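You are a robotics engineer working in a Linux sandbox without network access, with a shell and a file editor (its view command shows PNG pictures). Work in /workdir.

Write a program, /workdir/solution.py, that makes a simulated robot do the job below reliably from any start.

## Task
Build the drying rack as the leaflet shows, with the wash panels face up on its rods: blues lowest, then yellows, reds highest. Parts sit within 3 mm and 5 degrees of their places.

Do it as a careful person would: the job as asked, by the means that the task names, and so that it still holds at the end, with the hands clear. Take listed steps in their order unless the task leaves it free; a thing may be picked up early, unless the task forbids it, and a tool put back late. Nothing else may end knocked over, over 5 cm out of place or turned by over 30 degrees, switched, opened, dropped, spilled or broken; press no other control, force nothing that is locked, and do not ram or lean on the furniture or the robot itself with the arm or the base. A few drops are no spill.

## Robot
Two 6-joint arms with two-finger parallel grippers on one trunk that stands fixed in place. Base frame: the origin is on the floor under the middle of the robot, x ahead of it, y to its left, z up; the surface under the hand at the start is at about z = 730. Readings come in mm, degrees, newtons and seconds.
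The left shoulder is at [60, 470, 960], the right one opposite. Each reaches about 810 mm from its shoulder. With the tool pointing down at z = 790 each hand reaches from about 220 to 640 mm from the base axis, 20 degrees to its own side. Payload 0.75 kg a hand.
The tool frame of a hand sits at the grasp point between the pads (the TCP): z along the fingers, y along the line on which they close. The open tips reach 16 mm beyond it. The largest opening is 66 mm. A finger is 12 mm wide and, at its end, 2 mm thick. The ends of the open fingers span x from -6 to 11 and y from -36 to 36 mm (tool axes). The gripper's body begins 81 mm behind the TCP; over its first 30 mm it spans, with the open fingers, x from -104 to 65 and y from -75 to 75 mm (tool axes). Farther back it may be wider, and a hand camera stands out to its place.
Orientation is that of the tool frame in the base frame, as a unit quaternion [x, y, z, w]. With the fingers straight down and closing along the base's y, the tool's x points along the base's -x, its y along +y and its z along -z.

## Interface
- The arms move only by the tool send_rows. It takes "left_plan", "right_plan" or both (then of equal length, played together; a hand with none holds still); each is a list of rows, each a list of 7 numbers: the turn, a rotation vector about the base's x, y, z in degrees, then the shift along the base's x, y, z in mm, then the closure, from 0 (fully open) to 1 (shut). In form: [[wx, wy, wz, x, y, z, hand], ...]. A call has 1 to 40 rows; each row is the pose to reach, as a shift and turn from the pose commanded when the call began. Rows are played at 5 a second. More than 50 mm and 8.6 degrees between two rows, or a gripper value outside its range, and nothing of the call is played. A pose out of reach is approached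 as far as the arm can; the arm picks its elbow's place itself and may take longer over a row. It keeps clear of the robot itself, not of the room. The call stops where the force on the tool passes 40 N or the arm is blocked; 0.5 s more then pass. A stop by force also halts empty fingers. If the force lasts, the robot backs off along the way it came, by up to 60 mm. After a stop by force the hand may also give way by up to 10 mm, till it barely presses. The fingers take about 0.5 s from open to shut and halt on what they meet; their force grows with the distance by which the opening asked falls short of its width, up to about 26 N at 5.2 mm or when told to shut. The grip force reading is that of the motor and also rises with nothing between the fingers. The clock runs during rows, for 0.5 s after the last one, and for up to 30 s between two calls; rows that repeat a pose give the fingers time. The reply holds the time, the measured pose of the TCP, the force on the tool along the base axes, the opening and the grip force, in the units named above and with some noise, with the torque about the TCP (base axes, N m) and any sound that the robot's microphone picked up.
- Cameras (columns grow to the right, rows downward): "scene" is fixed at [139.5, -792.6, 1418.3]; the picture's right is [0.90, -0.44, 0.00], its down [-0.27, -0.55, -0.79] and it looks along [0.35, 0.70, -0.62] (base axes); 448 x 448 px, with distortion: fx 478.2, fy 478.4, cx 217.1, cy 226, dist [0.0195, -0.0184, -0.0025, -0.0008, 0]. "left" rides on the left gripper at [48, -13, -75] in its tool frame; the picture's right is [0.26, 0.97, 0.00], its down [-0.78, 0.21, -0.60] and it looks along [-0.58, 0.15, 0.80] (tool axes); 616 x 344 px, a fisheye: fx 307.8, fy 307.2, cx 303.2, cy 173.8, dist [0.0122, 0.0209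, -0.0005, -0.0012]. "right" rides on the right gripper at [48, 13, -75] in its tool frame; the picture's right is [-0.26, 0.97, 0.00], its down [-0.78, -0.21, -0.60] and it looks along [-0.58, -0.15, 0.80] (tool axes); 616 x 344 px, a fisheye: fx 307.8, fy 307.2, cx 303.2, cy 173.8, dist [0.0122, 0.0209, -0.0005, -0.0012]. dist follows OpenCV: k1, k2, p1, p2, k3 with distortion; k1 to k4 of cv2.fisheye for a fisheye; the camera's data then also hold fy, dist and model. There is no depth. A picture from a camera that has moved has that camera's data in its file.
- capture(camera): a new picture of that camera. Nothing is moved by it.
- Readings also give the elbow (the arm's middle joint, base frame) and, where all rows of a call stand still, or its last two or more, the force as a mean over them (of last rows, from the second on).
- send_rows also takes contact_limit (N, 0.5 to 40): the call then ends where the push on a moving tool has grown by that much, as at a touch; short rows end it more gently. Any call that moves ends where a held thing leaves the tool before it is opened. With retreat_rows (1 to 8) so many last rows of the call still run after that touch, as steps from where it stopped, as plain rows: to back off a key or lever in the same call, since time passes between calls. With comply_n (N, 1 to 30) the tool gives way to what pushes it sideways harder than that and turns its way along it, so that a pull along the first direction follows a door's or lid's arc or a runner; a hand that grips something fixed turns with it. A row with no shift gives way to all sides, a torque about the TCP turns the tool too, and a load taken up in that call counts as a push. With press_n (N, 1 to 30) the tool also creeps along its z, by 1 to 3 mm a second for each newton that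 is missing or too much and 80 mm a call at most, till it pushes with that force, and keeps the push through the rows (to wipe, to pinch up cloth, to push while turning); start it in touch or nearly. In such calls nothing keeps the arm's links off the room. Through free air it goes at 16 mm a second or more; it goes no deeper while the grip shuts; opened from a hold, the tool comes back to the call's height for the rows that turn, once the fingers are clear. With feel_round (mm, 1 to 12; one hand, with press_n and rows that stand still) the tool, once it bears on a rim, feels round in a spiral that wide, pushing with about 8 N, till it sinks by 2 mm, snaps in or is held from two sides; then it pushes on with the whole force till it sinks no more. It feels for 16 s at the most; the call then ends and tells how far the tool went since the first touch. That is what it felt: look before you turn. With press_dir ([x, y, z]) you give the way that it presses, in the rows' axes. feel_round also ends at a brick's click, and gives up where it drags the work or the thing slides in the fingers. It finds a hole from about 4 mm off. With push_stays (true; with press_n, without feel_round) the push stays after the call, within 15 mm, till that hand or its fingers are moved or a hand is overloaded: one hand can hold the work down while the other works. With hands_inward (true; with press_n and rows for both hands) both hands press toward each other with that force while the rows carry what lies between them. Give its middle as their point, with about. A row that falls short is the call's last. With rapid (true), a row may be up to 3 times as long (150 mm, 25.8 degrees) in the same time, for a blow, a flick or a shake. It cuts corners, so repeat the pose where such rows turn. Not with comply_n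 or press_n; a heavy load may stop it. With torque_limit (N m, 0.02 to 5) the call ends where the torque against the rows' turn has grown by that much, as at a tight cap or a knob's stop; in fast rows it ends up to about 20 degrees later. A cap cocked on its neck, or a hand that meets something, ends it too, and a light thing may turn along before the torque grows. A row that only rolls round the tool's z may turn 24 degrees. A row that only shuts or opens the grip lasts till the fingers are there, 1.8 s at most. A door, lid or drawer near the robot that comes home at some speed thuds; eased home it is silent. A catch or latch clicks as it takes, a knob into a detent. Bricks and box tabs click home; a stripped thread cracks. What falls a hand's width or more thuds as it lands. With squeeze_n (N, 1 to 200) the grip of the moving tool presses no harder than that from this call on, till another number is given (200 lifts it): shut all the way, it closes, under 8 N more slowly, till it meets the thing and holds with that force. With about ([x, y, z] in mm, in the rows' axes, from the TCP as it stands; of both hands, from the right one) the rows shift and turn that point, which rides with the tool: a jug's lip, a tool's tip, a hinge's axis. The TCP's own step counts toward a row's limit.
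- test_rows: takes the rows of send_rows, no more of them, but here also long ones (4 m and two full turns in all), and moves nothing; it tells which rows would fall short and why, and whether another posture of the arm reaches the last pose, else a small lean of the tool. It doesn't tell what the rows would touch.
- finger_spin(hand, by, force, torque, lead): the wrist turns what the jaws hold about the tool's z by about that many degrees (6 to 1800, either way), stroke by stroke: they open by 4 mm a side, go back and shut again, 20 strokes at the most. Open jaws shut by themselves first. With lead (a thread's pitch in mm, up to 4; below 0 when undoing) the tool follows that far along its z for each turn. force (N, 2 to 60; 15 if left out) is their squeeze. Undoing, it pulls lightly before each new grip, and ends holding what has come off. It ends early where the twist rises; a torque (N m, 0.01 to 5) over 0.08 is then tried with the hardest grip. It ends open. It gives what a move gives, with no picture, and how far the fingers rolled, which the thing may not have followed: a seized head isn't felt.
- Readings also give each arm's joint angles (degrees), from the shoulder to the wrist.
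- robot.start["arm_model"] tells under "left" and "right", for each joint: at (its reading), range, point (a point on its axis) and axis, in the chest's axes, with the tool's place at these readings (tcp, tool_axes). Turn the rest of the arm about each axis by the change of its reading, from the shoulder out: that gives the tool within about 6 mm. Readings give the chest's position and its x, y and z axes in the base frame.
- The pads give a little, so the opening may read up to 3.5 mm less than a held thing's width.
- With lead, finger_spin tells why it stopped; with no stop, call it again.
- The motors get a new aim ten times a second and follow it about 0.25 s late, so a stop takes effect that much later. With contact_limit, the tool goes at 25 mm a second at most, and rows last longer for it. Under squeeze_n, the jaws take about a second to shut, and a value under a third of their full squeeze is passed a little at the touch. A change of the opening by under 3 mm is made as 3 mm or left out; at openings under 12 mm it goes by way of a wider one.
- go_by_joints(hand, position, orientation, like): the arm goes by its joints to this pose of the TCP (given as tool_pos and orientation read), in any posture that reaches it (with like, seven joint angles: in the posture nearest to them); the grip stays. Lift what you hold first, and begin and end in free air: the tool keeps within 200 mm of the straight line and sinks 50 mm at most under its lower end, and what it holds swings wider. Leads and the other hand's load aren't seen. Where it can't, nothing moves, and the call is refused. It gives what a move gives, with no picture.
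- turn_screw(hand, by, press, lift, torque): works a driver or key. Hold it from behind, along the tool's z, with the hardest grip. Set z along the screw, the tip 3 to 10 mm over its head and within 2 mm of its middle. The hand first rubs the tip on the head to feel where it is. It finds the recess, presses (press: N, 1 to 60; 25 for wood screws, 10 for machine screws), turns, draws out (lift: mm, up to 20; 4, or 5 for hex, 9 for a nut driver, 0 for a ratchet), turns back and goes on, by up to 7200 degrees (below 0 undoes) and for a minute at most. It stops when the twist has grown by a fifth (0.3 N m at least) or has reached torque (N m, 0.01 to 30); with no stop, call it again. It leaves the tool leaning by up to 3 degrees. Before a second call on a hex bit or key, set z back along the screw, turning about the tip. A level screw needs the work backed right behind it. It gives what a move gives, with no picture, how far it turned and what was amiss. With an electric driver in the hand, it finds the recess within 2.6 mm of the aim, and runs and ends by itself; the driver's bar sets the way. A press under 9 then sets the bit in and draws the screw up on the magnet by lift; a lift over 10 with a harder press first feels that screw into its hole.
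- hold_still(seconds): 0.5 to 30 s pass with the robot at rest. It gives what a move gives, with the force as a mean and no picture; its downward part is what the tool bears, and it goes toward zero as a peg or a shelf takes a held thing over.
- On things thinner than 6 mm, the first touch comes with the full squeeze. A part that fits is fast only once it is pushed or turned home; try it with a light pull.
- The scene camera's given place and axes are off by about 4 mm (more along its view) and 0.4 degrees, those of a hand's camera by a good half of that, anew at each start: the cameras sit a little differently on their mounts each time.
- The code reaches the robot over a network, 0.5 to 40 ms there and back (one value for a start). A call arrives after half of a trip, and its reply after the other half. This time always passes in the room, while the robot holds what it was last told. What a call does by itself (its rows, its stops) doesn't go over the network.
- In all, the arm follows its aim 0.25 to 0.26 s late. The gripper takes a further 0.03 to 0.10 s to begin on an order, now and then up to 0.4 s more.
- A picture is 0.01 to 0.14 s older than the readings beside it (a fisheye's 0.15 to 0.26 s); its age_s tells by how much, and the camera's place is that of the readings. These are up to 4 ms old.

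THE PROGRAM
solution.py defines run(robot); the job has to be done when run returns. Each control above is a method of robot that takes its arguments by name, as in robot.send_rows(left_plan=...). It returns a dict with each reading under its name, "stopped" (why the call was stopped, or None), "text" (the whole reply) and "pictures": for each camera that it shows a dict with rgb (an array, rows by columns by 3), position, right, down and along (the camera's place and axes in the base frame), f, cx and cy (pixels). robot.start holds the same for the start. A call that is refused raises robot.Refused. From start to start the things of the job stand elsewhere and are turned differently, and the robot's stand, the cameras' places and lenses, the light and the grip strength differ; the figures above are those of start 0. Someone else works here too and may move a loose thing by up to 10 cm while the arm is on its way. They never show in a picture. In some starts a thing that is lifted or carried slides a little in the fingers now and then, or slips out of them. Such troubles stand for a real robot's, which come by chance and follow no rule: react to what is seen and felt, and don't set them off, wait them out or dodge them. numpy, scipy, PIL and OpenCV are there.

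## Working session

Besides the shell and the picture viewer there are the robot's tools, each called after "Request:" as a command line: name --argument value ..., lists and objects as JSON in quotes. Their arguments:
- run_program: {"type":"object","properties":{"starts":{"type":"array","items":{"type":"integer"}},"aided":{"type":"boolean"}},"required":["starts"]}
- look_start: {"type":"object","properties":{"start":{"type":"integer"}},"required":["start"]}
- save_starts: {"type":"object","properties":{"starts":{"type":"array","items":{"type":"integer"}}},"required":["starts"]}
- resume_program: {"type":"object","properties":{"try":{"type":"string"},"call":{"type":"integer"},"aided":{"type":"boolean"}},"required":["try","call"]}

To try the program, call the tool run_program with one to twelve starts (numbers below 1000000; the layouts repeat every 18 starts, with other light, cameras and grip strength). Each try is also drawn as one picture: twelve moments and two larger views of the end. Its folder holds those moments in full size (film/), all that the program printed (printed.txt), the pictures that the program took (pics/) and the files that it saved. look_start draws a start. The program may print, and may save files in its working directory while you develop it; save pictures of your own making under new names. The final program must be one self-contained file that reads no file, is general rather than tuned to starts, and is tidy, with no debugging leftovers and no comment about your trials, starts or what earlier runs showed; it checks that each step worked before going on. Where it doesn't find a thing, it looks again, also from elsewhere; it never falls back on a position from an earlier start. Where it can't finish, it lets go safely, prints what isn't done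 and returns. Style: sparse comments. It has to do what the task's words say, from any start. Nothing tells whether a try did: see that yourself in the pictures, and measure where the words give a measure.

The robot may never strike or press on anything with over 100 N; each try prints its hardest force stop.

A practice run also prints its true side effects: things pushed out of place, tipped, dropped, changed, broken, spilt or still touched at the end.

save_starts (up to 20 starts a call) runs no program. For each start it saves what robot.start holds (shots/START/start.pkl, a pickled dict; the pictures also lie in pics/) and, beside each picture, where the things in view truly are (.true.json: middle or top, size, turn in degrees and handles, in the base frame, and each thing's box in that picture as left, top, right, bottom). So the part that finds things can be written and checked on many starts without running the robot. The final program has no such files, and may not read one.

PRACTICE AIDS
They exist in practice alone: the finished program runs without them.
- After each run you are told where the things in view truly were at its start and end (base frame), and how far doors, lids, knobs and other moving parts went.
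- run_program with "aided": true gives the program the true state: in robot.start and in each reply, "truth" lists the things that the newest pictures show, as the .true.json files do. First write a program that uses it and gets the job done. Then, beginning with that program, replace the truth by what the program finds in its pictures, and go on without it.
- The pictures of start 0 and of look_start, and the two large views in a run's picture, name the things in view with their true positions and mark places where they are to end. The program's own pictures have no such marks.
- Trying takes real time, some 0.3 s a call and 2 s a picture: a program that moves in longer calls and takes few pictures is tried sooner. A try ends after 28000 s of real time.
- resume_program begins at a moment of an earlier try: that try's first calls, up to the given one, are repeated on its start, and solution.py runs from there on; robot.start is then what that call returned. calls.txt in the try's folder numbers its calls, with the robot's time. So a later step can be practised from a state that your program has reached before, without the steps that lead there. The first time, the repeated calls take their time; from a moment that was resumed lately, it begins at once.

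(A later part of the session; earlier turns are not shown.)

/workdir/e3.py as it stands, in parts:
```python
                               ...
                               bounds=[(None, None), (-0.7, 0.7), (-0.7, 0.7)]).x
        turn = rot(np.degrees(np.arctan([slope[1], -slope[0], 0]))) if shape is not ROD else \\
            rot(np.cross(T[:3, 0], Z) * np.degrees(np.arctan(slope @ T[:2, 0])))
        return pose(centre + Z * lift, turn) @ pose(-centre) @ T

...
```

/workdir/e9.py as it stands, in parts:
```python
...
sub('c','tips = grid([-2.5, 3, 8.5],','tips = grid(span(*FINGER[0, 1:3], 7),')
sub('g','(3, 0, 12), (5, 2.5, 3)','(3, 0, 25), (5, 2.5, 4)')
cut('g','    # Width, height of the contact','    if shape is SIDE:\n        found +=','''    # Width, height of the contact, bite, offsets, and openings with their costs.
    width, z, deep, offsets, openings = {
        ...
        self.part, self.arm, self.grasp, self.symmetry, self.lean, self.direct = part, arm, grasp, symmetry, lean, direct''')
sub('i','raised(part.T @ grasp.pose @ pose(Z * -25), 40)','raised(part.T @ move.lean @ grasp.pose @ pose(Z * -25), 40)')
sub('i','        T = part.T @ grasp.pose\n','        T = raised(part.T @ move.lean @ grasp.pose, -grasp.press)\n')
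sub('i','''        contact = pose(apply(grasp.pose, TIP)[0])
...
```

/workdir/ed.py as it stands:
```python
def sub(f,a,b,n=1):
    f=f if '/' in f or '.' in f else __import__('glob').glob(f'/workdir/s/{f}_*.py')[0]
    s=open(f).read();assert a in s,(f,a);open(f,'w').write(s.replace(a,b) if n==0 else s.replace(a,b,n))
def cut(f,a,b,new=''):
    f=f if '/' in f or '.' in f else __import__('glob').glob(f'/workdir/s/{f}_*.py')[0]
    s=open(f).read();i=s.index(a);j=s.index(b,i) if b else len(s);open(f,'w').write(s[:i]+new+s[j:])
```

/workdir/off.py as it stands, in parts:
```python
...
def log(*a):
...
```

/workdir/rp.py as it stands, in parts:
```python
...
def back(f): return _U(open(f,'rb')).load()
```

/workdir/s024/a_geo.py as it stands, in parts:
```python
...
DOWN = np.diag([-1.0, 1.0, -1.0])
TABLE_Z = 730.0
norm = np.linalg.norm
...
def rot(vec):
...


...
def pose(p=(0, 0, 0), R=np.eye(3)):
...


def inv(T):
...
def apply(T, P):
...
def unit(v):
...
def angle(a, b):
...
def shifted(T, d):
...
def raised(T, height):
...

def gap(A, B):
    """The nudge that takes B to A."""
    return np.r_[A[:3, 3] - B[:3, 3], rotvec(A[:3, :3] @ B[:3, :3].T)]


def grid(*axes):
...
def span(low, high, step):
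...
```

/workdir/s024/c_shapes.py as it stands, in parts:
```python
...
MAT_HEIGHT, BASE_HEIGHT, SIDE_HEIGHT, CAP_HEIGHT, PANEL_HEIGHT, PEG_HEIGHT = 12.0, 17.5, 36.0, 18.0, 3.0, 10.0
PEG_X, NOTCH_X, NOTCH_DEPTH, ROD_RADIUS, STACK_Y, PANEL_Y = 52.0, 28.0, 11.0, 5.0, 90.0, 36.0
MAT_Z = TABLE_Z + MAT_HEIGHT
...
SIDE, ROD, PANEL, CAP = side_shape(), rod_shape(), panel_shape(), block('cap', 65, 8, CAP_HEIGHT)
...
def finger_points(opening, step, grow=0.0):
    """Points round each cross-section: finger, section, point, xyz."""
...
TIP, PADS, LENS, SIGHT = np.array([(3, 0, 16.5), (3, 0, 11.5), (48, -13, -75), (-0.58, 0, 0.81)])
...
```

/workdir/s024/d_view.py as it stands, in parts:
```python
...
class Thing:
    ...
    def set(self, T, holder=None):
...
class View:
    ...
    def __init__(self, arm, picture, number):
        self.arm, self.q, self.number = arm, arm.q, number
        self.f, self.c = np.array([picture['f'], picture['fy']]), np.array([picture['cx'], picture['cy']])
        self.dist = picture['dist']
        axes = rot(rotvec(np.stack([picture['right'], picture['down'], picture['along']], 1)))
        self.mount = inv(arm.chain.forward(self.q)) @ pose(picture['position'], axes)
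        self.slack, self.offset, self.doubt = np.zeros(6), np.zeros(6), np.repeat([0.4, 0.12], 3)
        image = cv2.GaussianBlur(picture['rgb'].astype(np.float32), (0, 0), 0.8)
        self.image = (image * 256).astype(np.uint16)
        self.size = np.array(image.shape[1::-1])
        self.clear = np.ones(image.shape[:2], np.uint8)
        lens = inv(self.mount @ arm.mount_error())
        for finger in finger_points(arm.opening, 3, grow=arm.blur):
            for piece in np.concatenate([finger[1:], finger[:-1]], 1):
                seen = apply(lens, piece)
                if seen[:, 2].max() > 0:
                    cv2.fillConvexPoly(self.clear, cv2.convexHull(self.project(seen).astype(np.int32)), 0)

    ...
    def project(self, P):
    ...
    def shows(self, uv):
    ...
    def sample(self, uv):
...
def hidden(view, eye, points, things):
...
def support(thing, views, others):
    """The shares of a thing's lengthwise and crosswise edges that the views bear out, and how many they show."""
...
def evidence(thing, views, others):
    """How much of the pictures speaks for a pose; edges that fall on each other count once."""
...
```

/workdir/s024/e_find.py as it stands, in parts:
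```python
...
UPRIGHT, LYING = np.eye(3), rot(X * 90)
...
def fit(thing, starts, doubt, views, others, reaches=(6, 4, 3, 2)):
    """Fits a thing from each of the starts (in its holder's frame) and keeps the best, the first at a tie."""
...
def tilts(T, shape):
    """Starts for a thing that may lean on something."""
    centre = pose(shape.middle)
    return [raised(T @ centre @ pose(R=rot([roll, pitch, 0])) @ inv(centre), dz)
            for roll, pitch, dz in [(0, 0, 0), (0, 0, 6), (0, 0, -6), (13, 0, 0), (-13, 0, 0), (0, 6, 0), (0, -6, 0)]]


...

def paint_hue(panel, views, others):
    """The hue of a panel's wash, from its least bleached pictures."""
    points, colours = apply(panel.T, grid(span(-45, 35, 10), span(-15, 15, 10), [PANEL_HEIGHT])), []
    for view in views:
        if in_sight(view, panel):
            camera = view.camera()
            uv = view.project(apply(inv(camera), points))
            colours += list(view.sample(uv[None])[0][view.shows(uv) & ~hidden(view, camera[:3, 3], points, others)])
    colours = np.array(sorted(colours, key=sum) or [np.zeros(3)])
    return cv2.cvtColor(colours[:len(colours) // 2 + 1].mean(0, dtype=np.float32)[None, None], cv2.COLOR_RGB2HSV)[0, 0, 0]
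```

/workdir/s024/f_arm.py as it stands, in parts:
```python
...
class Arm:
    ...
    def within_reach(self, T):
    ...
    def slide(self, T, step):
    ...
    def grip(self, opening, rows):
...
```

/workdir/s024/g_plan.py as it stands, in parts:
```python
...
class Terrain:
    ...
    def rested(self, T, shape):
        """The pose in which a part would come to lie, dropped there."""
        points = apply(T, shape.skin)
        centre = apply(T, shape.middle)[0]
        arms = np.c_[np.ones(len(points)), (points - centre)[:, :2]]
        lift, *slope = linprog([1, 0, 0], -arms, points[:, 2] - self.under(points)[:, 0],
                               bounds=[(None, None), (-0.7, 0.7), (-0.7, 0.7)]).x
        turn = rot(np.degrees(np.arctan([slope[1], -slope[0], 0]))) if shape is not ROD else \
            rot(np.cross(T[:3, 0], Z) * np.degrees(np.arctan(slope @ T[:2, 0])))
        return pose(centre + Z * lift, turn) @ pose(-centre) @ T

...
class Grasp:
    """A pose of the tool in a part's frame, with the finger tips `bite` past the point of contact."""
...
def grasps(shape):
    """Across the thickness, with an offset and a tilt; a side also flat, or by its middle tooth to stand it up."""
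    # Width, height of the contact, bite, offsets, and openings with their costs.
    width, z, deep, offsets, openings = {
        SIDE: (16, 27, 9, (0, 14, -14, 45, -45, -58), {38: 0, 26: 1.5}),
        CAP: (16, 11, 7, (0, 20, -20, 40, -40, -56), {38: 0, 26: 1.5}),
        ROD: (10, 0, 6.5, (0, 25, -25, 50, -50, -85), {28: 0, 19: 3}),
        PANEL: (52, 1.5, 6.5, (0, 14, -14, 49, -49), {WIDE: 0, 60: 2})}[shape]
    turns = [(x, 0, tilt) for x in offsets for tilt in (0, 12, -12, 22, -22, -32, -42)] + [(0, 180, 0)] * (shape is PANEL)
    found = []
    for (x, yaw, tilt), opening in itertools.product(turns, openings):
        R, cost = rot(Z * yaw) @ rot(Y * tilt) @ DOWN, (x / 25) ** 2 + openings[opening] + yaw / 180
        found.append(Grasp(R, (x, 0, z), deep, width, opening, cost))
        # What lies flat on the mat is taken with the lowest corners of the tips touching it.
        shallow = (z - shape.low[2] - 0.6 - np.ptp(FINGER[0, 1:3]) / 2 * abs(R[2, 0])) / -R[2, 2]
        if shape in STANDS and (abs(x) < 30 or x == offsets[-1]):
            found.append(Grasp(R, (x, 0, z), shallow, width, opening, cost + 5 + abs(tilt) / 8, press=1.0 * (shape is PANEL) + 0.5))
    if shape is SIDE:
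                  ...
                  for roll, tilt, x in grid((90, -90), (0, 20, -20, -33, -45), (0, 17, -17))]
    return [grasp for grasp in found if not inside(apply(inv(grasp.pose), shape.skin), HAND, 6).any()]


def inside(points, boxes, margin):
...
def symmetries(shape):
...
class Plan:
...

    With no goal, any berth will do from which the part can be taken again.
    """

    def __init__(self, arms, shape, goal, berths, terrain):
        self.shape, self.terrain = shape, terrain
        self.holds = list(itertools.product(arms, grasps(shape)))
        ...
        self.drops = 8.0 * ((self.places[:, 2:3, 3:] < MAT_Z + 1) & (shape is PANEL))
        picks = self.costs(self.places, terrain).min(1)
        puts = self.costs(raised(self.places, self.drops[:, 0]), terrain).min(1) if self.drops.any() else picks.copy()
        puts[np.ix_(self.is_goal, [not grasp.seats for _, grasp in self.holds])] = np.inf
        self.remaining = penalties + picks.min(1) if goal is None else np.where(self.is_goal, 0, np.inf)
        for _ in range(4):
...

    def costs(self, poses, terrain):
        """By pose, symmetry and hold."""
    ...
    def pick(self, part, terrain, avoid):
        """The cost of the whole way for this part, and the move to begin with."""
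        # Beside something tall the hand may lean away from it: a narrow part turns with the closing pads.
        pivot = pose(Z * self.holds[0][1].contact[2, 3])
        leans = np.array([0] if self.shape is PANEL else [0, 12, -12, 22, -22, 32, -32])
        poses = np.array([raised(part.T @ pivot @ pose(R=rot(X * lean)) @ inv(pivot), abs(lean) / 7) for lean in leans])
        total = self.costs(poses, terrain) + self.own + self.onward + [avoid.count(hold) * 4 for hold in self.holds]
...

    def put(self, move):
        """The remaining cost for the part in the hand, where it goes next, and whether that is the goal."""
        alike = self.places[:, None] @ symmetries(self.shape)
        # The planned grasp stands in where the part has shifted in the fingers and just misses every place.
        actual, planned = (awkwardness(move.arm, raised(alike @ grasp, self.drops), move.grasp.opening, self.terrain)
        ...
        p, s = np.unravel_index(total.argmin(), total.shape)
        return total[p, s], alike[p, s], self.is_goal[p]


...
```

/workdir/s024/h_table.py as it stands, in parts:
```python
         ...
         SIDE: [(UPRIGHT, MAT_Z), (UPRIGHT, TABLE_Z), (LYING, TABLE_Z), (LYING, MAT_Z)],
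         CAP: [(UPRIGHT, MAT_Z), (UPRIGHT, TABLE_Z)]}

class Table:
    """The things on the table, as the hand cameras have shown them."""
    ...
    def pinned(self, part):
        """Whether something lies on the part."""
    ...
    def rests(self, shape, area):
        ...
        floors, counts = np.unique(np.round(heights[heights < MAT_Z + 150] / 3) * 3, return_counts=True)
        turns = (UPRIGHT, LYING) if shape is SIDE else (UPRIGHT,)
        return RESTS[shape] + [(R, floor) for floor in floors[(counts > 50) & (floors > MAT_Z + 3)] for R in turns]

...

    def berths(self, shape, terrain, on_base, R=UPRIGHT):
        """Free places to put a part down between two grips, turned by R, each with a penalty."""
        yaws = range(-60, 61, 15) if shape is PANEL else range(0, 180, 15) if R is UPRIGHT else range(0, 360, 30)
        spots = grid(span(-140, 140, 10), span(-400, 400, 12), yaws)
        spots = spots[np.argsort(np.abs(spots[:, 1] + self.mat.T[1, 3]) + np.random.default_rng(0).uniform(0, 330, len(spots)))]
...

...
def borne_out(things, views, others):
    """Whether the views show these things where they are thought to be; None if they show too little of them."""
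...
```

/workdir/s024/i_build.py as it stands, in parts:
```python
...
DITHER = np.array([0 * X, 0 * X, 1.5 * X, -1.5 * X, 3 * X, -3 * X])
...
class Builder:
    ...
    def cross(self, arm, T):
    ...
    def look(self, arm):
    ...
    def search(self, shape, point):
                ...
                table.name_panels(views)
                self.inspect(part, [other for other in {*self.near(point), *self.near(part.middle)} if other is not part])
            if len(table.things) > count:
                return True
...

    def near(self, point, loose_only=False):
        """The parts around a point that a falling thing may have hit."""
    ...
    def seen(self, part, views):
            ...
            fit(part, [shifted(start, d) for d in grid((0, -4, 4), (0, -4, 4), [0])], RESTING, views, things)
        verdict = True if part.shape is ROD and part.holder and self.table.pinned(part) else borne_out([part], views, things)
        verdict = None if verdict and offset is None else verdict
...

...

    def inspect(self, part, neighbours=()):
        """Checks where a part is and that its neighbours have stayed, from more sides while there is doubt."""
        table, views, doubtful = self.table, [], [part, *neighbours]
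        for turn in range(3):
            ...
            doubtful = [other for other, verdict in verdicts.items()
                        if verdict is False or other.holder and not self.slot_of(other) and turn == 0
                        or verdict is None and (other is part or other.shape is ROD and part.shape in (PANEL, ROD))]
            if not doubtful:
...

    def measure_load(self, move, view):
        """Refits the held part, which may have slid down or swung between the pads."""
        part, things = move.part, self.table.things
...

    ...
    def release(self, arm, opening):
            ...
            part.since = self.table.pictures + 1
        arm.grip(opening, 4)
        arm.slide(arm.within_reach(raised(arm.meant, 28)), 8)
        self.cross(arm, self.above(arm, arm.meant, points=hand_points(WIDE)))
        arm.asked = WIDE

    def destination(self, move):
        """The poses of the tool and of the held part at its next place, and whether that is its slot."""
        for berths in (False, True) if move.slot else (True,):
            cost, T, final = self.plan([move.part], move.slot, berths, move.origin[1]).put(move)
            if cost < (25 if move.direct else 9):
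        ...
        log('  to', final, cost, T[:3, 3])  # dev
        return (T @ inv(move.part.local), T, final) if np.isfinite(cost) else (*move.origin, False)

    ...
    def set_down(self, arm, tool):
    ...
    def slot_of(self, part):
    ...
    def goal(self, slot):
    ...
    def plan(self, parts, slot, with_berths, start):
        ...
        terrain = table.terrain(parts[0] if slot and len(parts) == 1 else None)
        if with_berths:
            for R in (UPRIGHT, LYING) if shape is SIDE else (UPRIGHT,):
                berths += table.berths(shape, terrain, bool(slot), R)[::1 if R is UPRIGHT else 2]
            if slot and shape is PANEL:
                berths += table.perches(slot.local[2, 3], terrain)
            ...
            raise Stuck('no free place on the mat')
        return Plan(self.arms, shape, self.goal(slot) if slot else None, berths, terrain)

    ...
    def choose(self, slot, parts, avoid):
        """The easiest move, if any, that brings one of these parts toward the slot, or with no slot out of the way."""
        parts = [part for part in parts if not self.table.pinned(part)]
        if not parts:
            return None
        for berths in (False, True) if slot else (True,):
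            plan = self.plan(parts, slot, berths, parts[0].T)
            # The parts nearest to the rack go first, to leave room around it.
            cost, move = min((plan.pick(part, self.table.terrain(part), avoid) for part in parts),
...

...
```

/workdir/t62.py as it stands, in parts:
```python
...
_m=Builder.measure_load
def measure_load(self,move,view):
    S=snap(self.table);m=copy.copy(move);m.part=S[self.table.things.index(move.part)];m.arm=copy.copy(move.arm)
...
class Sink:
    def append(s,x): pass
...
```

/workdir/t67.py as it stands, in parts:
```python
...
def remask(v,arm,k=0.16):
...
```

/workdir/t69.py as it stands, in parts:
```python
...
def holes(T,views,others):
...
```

```bash
cd /workdir && export OMP_NUM_THREADS=1 && cat > e10.py <<'E'
from ed import *
sub('a','''def gap(A, B):''','''def about(point, turn):
    """The motion that turns about this point."""
    return pose(point, rot(turn)) @ pose(-np.asarray(point))


def gap(A, B):''')
sub('d','''        for finger in finger_points(arm.opening, 3, grow=arm.blur):
''','''        fingers = finger_points(arm.opening, 3, grow=arm.blur)
        fingers[..., 1] += np.sign(fingers[..., 1]) * 0.16 * np.maximum(fingers[..., 0] - 10, 0)
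        for finger in fingers:
''')
sub('e','''    centre = pose(shape.middle)
    return [raised(T @ centre @ pose(R=rot([roll, pitch, 0])) @ inv(centre), dz)
''','''    return [raised(T @ about(shape.middle, [roll, pitch, 0]), dz)
''')
sub('e','''def paint_hue(''','''def fit_roll(cap, views, others):
    """Finds which way up a cap is: its edges tell the broad faces from the narrow ones, dark spots show its holes."""
    def darkness(turn):
        T, found = cap.T @ turn, []
        for view, x in itertools.product(views, (-PEG_X, PEG_X)):
            camera, points = view.camera(), apply(T, np.outer([x, x - 8, x + 8], X))
            uv = view.project(apply(inv(camera), points))
            if (angle(camera[:3, 3] - points[0], -T[:3, 2]) < 69 and view.shows(uv).all()
                    and not hidden(view, camera[:3, 3], points, others).any()):
                hole, *face = view.sample(uv[None])[0].sum(1) + 1
                found.append(np.clip(0.75 - hole / min(face), -0.25, 0.4))
        return np.mean(found or 0)

    fit(cap, [cap.local, cap.local @ about(CAP.middle, X * 90)], (2, 2, 1, 0.5, 0.5, 1.5), views, others)
    cap.local = cap.local @ max(np.eye(4), about(CAP.middle, X * 180), key=darkness)


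def paint_hue(''')
sub('g','''    """Across the thickness, with an offset and a tilt; a side also flat, or by its middle tooth to stand it up."""''',
'''    """Across the thickness, with an offset and a tilt; also those that stand a side up or tip a cap over."""''')
sub('g','''    return [grasp for grasp in found if not inside(''','''    if shape is CAP:
        found += [Grasp(rot(X * roll) @ rot(Y * tilt) @ DOWN, (x, 0, 9), -1.5, 16 if roll == 180 else CAP_HEIGHT, 26, 2 + abs(x) / 12, seats=False)
                  for roll, tilt, x in grid((90, -90, 180), (0, -18, -36), (0, 25, -25, -50))]
    return [grasp for grasp in found if not inside(''')
sub('g','''    With no goal, any berth will do from which the part can be taken again.
    """

    def __init__(self, arms, shape, goal, berths, terrain):''','''    With no goal, any berth will do from which the part can be taken again.
    With tipping, a cap is let go on one edge, to fall onto its next face.
    """

    def __init__(self, arms, shape, goal, berths, terrain, tipping):''')
sub('g','''        picks = self.costs(self.places, terrain).min(1)
        puts = self.costs(raised(self.places, self.drops[:, 0]), terrain).min(1) if self.drops.any() else picks.copy()
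''','''        self.releases = np.array([raised(T @ about((0, -8, CAP_HEIGHT * (T[2, 2] < 0.5)), X * 33), 0.7) if tipping and not final else T
                                  for T, final in zip(self.places, self.is_goal)])
        picks = self.costs(self.places, terrain).min(1)
        puts = self.costs(raised(self.releases, self.drops[:, 0]), terrain).min(1) if tipping or self.drops.any() else picks.copy()
''')
sub('g','''        pivot = pose(Z * self.holds[0][1].contact[2, 3])
''','''        pivot = Z * self.holds[0][1].contact[2, 3]
''')
sub('g','''part.T @ pivot @ pose(R=rot(X * lean)) @ inv(pivot)''','''part.T @ about(pivot, X * lean)''')
sub('g','''        """The remaining cost for the part in the hand, where it goes next, and whether that is the goal."""
        alike = self.places[:, None] @ symmetries(self.shape)
''','''        """The remaining cost for the part in the hand, where it is let go and comes to rest, and whether that is the goal."""
        alike = self.releases[:, None] @ symmetries(self.shape)
''')
sub('g','''        return total[p, s], alike[p, s], self.is_goal[p]''','''        return total[p, s], alike[p, s], self.places[p] @ symmetries(self.shape)[s], self.is_goal[p]''')
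sub('g','''        return pose(centre + Z * lift, turn) @ pose(-centre) @ T''','''        return raised(about(centre, turn) @ T, lift)''')
sub('g','''        turn = rot(np.degrees(np.arctan([slope[1], -slope[0], 0]))) if shape is not ROD else \\
            rot(np.cross(T[:3, 0], Z) * np.degrees(np.arctan(slope @ T[:2, 0])))
''','''        turn = np.degrees(np.arctan([slope[1], -slope[0], 0]) if shape is not ROD else
                          np.cross(T[:3, 0], Z) * np.arctan(slope @ T[:2, 0]))
''')
sub('h','''         CAP: [(UPRIGHT, MAT_Z), (UPRIGHT, TABLE_Z)]}''','''         CAP: [(UPRIGHT, MAT_Z), (UPRIGHT, TABLE_Z), (LYING, TABLE_Z), (LYING, MAT_Z)]}''')
sub('h','''turns = (UPRIGHT, LYING) if shape is SIDE else (UPRIGHT,)''','''turns = (UPRIGHT, LYING) if shape in (SIDE, CAP) else (UPRIGHT,)''')
sub('h','''def berths(self, shape, terrain, on_base, R=UPRIGHT):
        """Free places to put a part down between two grips, turned by R, each with a penalty."""
        yaws = range(-60, 61, 15) if shape is PANEL else range(0, 180, 15) if R is UPRIGHT else range(0, 360, 30)
''','''def berths(self, shape, terrain, on_base, R, yaws):
        """Free places to put a part down between two grips, turned by R, each with a penalty."""
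''')
sub('i','''        if with_berths:
            for R in (UPRIGHT, LYING) if shape is SIDE else (UPRIGHT,):
                berths += table.berths(shape, terrain, bool(slot), R)[::1 if R is UPRIGHT else 2]
''','''        tipping = shape is CAP and start[2, 2] < 0.7
        if with_berths:
            yaws = range(-60, 61, 15) if shape is PANEL else range(0, 360, 30) if tipping else range(0, 180, 15)
            berths += table.berths(shape, terrain, bool(slot), UPRIGHT, yaws)
            if shape is SIDE or tipping:
                berths += table.berths(shape, terrain, bool(slot), LYING, range(0, 360, 30))[::2]
''')
sub('i','''self.goal(slot) if slot else None, berths, terrain)''','''self.goal(slot) if slot else None, berths, terrain, tipping)''')
sub('i','''            plan = self.plan(parts, slot, berths, parts[0].T)
''','''            plan = self.plan(parts, slot, berths, parts[0].T)
''')
sub('i','''        parts = [part for part in parts if not self.table.pinned(part)]
        if not parts:
            return None
''','''        parts = [part for part in parts if not self.table.pinned(part)]
        if not parts:
            return None
        if parts[0].shape is CAP:
            parts = [part for part in parts if part.T[2, 2] > 0.7] or parts
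''')
sub('i','''            cost, T, final = self.plan(''','''            cost, release, T, final = self.plan(''')
sub('i','''(T @ inv(move.part.local), T, final)''','''(release @ inv(move.part.local), T, final)''')
sub('i','''        """The poses of the tool and of the held part at its next place, and whether that is its slot."""''','''        """The tool's pose at the held part's next place, that place, and whether it is its slot."""''')
sub('i','''        arm.grip(opening, 4)
        arm.slide(arm.within_reach(raised(arm.meant, 28)), 8)
''','''        arm.grip(opening, 4)
        if abs(arm.T[2, 1]) > 0.75:
            arm.slide(arm.meant @ pose(Z * -20), 4)
        arm.slide(arm.within_reach(raised(arm.meant, 28)), 8)
''')
sub('i','''        verdict = True if part.shape is ROD''','''        if part.shape is CAP and len(views) > 1 and not self.slot_of(part):
            fit_roll(part, views, things)
        verdict = True if part.shape is ROD''')
sub('i','''    def inspect(self, part, neighbours=()):''','''    def inspect(self, part, neighbours=(), views=()):''')
sub('i','''table, views, doubtful = self.table, [], [part, *neighbours]''','''table, views, doubtful = self.table, list(views), [part, *neighbours]''')
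sub('i','''if verdict is False or other.holder and not self.slot_of(other) and turn == 0
''','''if verdict is False or (other.holder or other.shape is CAP) and not self.slot_of(other) and turn == 0
''')
sub('i','''                self.inspect(part, [other for other in {*self.near(point), *self.near(part.middle)} if other is not part])
''','''                neighbours = dict.fromkeys(self.near(point) + self.near(part.middle))
                self.inspect(part, [other for other in neighbours if other is not part], views[-3:])
''')
cut('i','''    def measure_load(''','''        log('  in hand\'''','''    def measure_load(self, move, view):
        """Refits the held part, which may have slid down or swung between the pads."""
        part, things = move.part, self.table.things
        if part.shape is ROD:
            return
        start, (down, doubt) = part.local, move.play()
        shares = fit(part, [move.held], doubt, [view], things, (4, 3, 2))
        if shares[support(part, [view], things)[1] > 12].min(initial=1) < 0.72:
            starts = [shifted(about(PADS, Y * pitch) @ move.held, down * drop) for drop, pitch in grid((0, 3, 6, 9), (0, -5, 5, -11, 11))]
            shares = fit(part, [part.local, start] + starts, doubt, [view], things, (7, 5, 4, 3, 2))
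            if borne_out([part], [view], things) is not True:
                part.local = start
''')
sub('i','''    # ------------------------------------------------------------ handling
''','''    def held_amiss(self, move, view):
        """Whether the part sits clearly further along the fingers than meant: it was moved just before the grip."""
        part, things = move.part, self.table.things
        if part.shape is ROD:
            return False
        start, plain = part.local, evidence(part, [view], things)
        starts = [move.held @ pose(X * (apply(inv(move.held), PADS)[0, 0] - x)) for x in span(part.shape.low[0], part.shape.high[0], 4)]
        shares = fit(part, [start] + starts, move.play(2)[1], [view], things, (4, 3, 2))
        log('  scan', (inv(start) @ part.local)[0, 3], evidence(part, [view], things) - plain, 100 * shares)  # dev
        if abs((inv(start) @ part.local)[0, 3]) > 6 and evidence(part, [view], things) > plain + 9 and shares.min() > 0.48:
            return True
        part.local = start
        return False

    # ------------------------------------------------------------ handling
''')
sub('g','''        self.slot = self.origin = self.held = None
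''','''        self.slot = self.origin = self.held = None

    def play(self, lengthwise=0.4):
        """The way that the held part may slide down between the pads, and the doubt about its pose."""
        down, lever = unit(-self.arm.T[2, :3] * [1, 0, 1]), self.part.local[:3, 3] - PADS
        return down, np.array([np.r_[shift, 0, 0, 0] for shift in (3 * down, lengthwise * np.cross(Y, down), 0.3 * Y)]
                              + [np.r_[np.radians(np.cross(turn, lever)), turn] for turn in (3 * Y, 0.6 * X, 0.6 * Z)])
''')
sub('i','''        self.measure_load(move, self.look(arm))
        for attempt in range(len(DITHER) + 1):''','''        for attempt in range(len(DITHER) + 1):''')
sub('i','''        if self.pick(move):
            self.put(move)
            if norm(move.part.T[:3, 3] - move.origin[1][:3, 3]) > 8:
                avoid.clear()
''','''        if not self.pick(move):
            return
        view = self.look(move.arm)
        self.measure_load(move, view)
        if len(avoid) < 4 and self.held_amiss(move, view):
            self.put_back(move)
            self.inspect(move.part)
        else:
            self.put(move)
            if norm(move.part.T[:3, 3] - move.origin[1][:3, 3]) > 8:
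                avoid.clear()
''')
sub('i','''    def drop_onto_pegs(''','''    def put_back(self, move):
        self.set_down(move.arm, move.origin[0])
        T = move.origin[1] @ pose(X * (inv(move.held) @ move.part.local)[0, 3])
        self.release(move.arm, move.grasp.opening)
        move.part.set(T)

    def drop_onto_pegs(''')
sub('i','''                        self.set_down(arm, self.move.origin[0])
''','''                        self.put_back(self.move)
''')
E
python e10.py && cat t10.py && cat > t70.py <<'E'
exec(open('t67.py').read())
QUIET=True;n=0
B=Builder.__new__(Builder);B.table=Table([])
for r in (57,58,59,63,64,65):
    H=back(f'st/h024_start{r}.pkl');last=None
    for i,m,v,S,old in H:
        first=last is None or not np.allclose(m.origin[0],last);last=m.origin[0]
        remask(v,m.arm);B.table.things=S;B.measure_load(m,v);mid=m.part.local;d=gap(m.arm.T@mid,m.arm.T@old)
        if m.part.shape is CAP and r in(57,58,63,64) or norm(d[:2])>0.8: print(r,i,m.part.shape.name,m.arm.name,'old',gap(m.arm.T@old,m.arm.T@m.held),'new',gap(m.arm.T@mid,m.arm.T@m.held),100*support(m.part,[v],S)[0])
        n+=first
        if first and B.held_amiss(m,v): print('AMISS',r,i,m.part.shape.name,(inv(mid)@m.part.local)[0,3])
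print(n)
E
python t70.py | cut -c1-170
```

```text
exec(open('off.py').read())
# planner dry run on the surveyed starts
def dry(B):
    out=[]
    try:
        while step:=next((s for s in B.steps if any(x not in B.filled() for x in s)),None):
            slot,parts=B.next_move(step);m=B.choose(slot,parts,[]) or B.make_room(parts,[]);arm,part,grasp=m.arm,m.part,m.grasp
            part.local=part.local@m.symmetry;m.origin=part.T@grasp.pose,part.T
            part.holder,part.local,arm.load=arm,inv(grasp.pose),part
            tool,T,final=B.destination(m);arm.load=None;part.set(T)
            g=gap(grasp.pose,pose(R=DOWN));out.append('%s%s%s%s'%(arm.name[0].upper(),part.shape.name[0],'%d/%d'%(g[0],-g[4]) if grasp.seats else 'T' if grasp.width==45 else 'F','' if final else '*'))
            if len(out)>36: break
    except Stuck as e: out.append(repr(e))
    return out
if __name__=='__main__' and 'lib' not in sys.argv:
  for r in [int(a) for a in sys.argv[1:]] or RUNS:
    tb,views,truth=restore(r);B=Builder(tb.arms[0].robot);B.arms=tb.arms;B.table=tb;QUIET=True;t0=time.time()
    out=dry(B);print(r,len(out),'%.0fs'%(time.time()-t0),*out)
57 703 cap left old [0. 0. 0. 0. 0. 0.] new [0. 0. 0. 0. 0. 0.] [45.7 25. ]
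AMISS 57 703 cap -46.822147132408645
57 705 cap left old [0. 0. 0. 0. 0. 0.] new [0. 0. 0. 0. 0. 0.] [76.5 18.8]
57 753 cap left old [ 0.1 -0.5  2.   0.3  0.6 -0.3] new [ 0.1 -0.5  2.   0.3  0.5 -0.3] [90.  73.7]
57 755 cap left old [ 0.6 -0.6  1.7  0.4  0.6 -0.4] new [ 0.6 -0.7  1.8  0.4  0.6 -0.4] [93.3 52.6]
57 776 cap right old [-0.1  1.6  9.4 10.4  0.4 -0.6] new [ 0.2  0.4 -2.  -1.9 -0.4 -1.1] [96.8 47.4]
57 778 cap right old [ 0.5 -0.1 -1.4 -0.3  0.6 -0.4] new [ 0.7  0.1 -0.4 -0.3 -0.  -0.2] [90.6 73.7]
AMISS 58 325 panel 8.31651282207276
58 427 side right old [-0.5  0.  -0.3 -0.9  0.9 -0.3] new [ 0.2  0.6  1.  -0.2 -0.4 -0.1] [64.5 60. ]
58 429 side right old [ 3.6 -0.2  2.8 -0.  -8.  -0.7] new [ 0.6  0.5  0.9 -0.3 -0.4 -0.1] [54.8 57.5]
58 919 cap left old [-0.  -0.5  1.2  0.1 -0.2 -1. ] new [-0.  -0.5  1.2  0.1 -0.2 -1. ] [88.9 76.2]
58 921 cap left old [ 0.3 -0.5  1.   0.  -0.  -0.8] new [ 0.3 -0.5  1.   0.  -0.  -0.8] [86.1 76.2]
58 944 cap right old [ 0.3 -0.8 -3.9 -4.9 -0.2 -0.9] new [0. 0. 0. 0. 0. 0.] [35.3 10.5]
58 946 cap right old [-0.  -0.2 -1.6 -0.4  2.6 -0.8] new [ 0.6  0.7  1.1 -0.3  0.1 -0.1] [90.6 52.6]
AMISS 59 933 cap -56.15771019933455
63 619 cap left old [0. 0. 0. 0. 0. 0.] new [0. 0. 0. 0. 0. 0.] [48.4  4.5]
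AMISS 63 619 cap -43.240519808097474
63 621 cap left old [0. 0. 0. 0. 0. 0.] new [0. 0. 0. 0. 0. 0.] [67.7 31.8]
63 634 cap left old [-0.2 -0.1  1.6  0.2  0.9  0.1] new [-0.2 -0.1  1.6  0.2  0.9  0.1] [71.4 40.9]
63 648 cap left old [-0.4  0.2  0.7 -0.2  2.8 -0.4] new [-0.4  0.2  0.7 -0.2  2.8 -0.4] [57.1 57.9]
63 659 cap left old [-0.2  0.5 -3.1 -0.5  5.5 -0. ] new [-0.2  0.4 -3.  -0.5  5.4 -0.1] [58.3 52.9]
63 671 cap left old [ 0.2  0.9 -0.2 -0.   0.1  1. ] new [ 0.2  0.9 -0.2 -0.   0.1  1. ] [63.  42.9]
63 683 cap left old [-0.1  0.4 -3.4 -0.3  5.   0.3] new [-0.1  0.4 -3.4 -0.3  5.   0.3] [69.  63.6]
63 695 cap left old [ 0.   0.   0.4 -0.3  0.  -0.2] new [ 0.   0.   0.4 -0.3  0.  -0.2] [83.3 25. ]
63 725 cap left old [ 0.4  0.1 -1.2 -1.  -1.1 -0. ] new [ 0.4  0.1 -1.2 -1.  -1.1 -0. ] [77.5 83.3]
63 727 cap left old [ 0.2  0.3 -0.8 -0.  -1.  -0.1] new [ 0.2  0.3 -0.8 -0.  -1.  -0.1] [87.5 83.3]
63 738 cap left old [ 0.7  0.3 -4.  -0.  -4.8 -0.4] new [ 0.7  0.3 -4.  -0.  -4.8 -0.4] [92.3 83.3]
63 760 cap right old [ 0.3  0.6 -2.  -1.  -0.5 -0.5] new [-0.1  1.1 -0.6  0.3 -0.5 -0.1] [97.1 65. ]
63 762 cap right old [ 1.6  0.3 -1.1 -0.2 -0.8 -0.4] new [ 1.5  0.6 -1.4 -0.3 -0.5 -0. ] [85.3 89.5]
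64 650 cap left old [ 0.6 -0.2  0.4  0.4 -0.3  0.3] new [ 0.6 -0.2  0.4  0.4 -0.3  0.3] [80.6 81.8]
64 652 cap left old [ 0.4  0.5 -0.1  0.1 -0.   0.2] new [ 0.4  0.5 -0.1  0.1 -0.   0.2] [90.9 77.3]
64 676 cap right old [ 0.4 -0.1 -2.2 -2.7 -0.5 -0.7] new [ 0.6  0.4 -1.9 -2.1 -0.6 -1. ] [96.8 42.1]
64 678 cap right old [-0.1 -0.3 -0.3 -0.4  2.1 -0.3] new [ 0.2 -0.2  1.  -0.2  0.9 -0.4] [90.3 52.6]
65 123 side right old [-1.5 -0.3  0.1 -0.2  4.4 -0.6] new [-4.3 -0.5 -5.3 -0.6 11.1 -0.4] [72.1 53.3]
AMISS 65 761 cap -8.564534218578228
AMISS 65 781 cap -9.087947906739183
65 1254 cap right old [ 0.2 -0.1 -3.  -2.9 -0.4 -1. ] new [-0.7  0.9  0.3 -0.1 -0.5 -0.3] [96.9 55. ]
181
```

```bash
cd /workdir && ls && wc -l s/*.py
```

```text
e1.py
e10.py
e2.py
e3.py
e4.py
e5.py
e6.py
e7.py
e8.py
e9.py
ed.py
lg.sh
mk.py
mont.py
o1.txt
o2.txt
off.py
old
oor.py
out.txt
pic.py
pics
rc.py
rp.py
runs
s
s018
s019
s020
s022
s023
s024
shots
sm.py
solution.py
src
st
start0
t1.py
t10.py
t11.py
t12.py
t13.py
t14.py
t15.py
t16.py
t17.py
t18.py
t19.py
t2.py
t20.py
t21.py
t22.py
t23.py
t24.py
t25.py
t26.py
t27.py
t28.py
t29.py
t3.py
t30.py
t31.py
t32.py
t33.py
t34.py
t35.py
t36.py
t37.py
t38.py
t39.py
t4.py
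t40.py
t41.py
t42.py
t43.py
t44.py
t45.py
t46.py
t47.py
t48.py
t49.py
t5.py
t50.py
t51.py
t52.py
t53.py
t54.py
t55.py
t56.py
t57.py
t58.py
t6.py
t60.py
t61.py
t62.py
t63.py
t64.py
t65.py
t66.py
t67.py
t68.py
t69.py
t7.py
t70.py
t8.py
t9.py
t_carve.py
t_g.py
t_h.py
t_h2.py
t_m.py
v
x2.py
x3.py
x4.py
x5.py
   91 s/a_geo.py
   48 s/b_kin.py
  141 s/c_shapes.py
  233 s/d_view.py
  143 s/e_find.py
  137 s/f_arm.py
  170 s/g_plan.py
  223 s/h_table.py
  626 s/i_build.py
 1812 total
```

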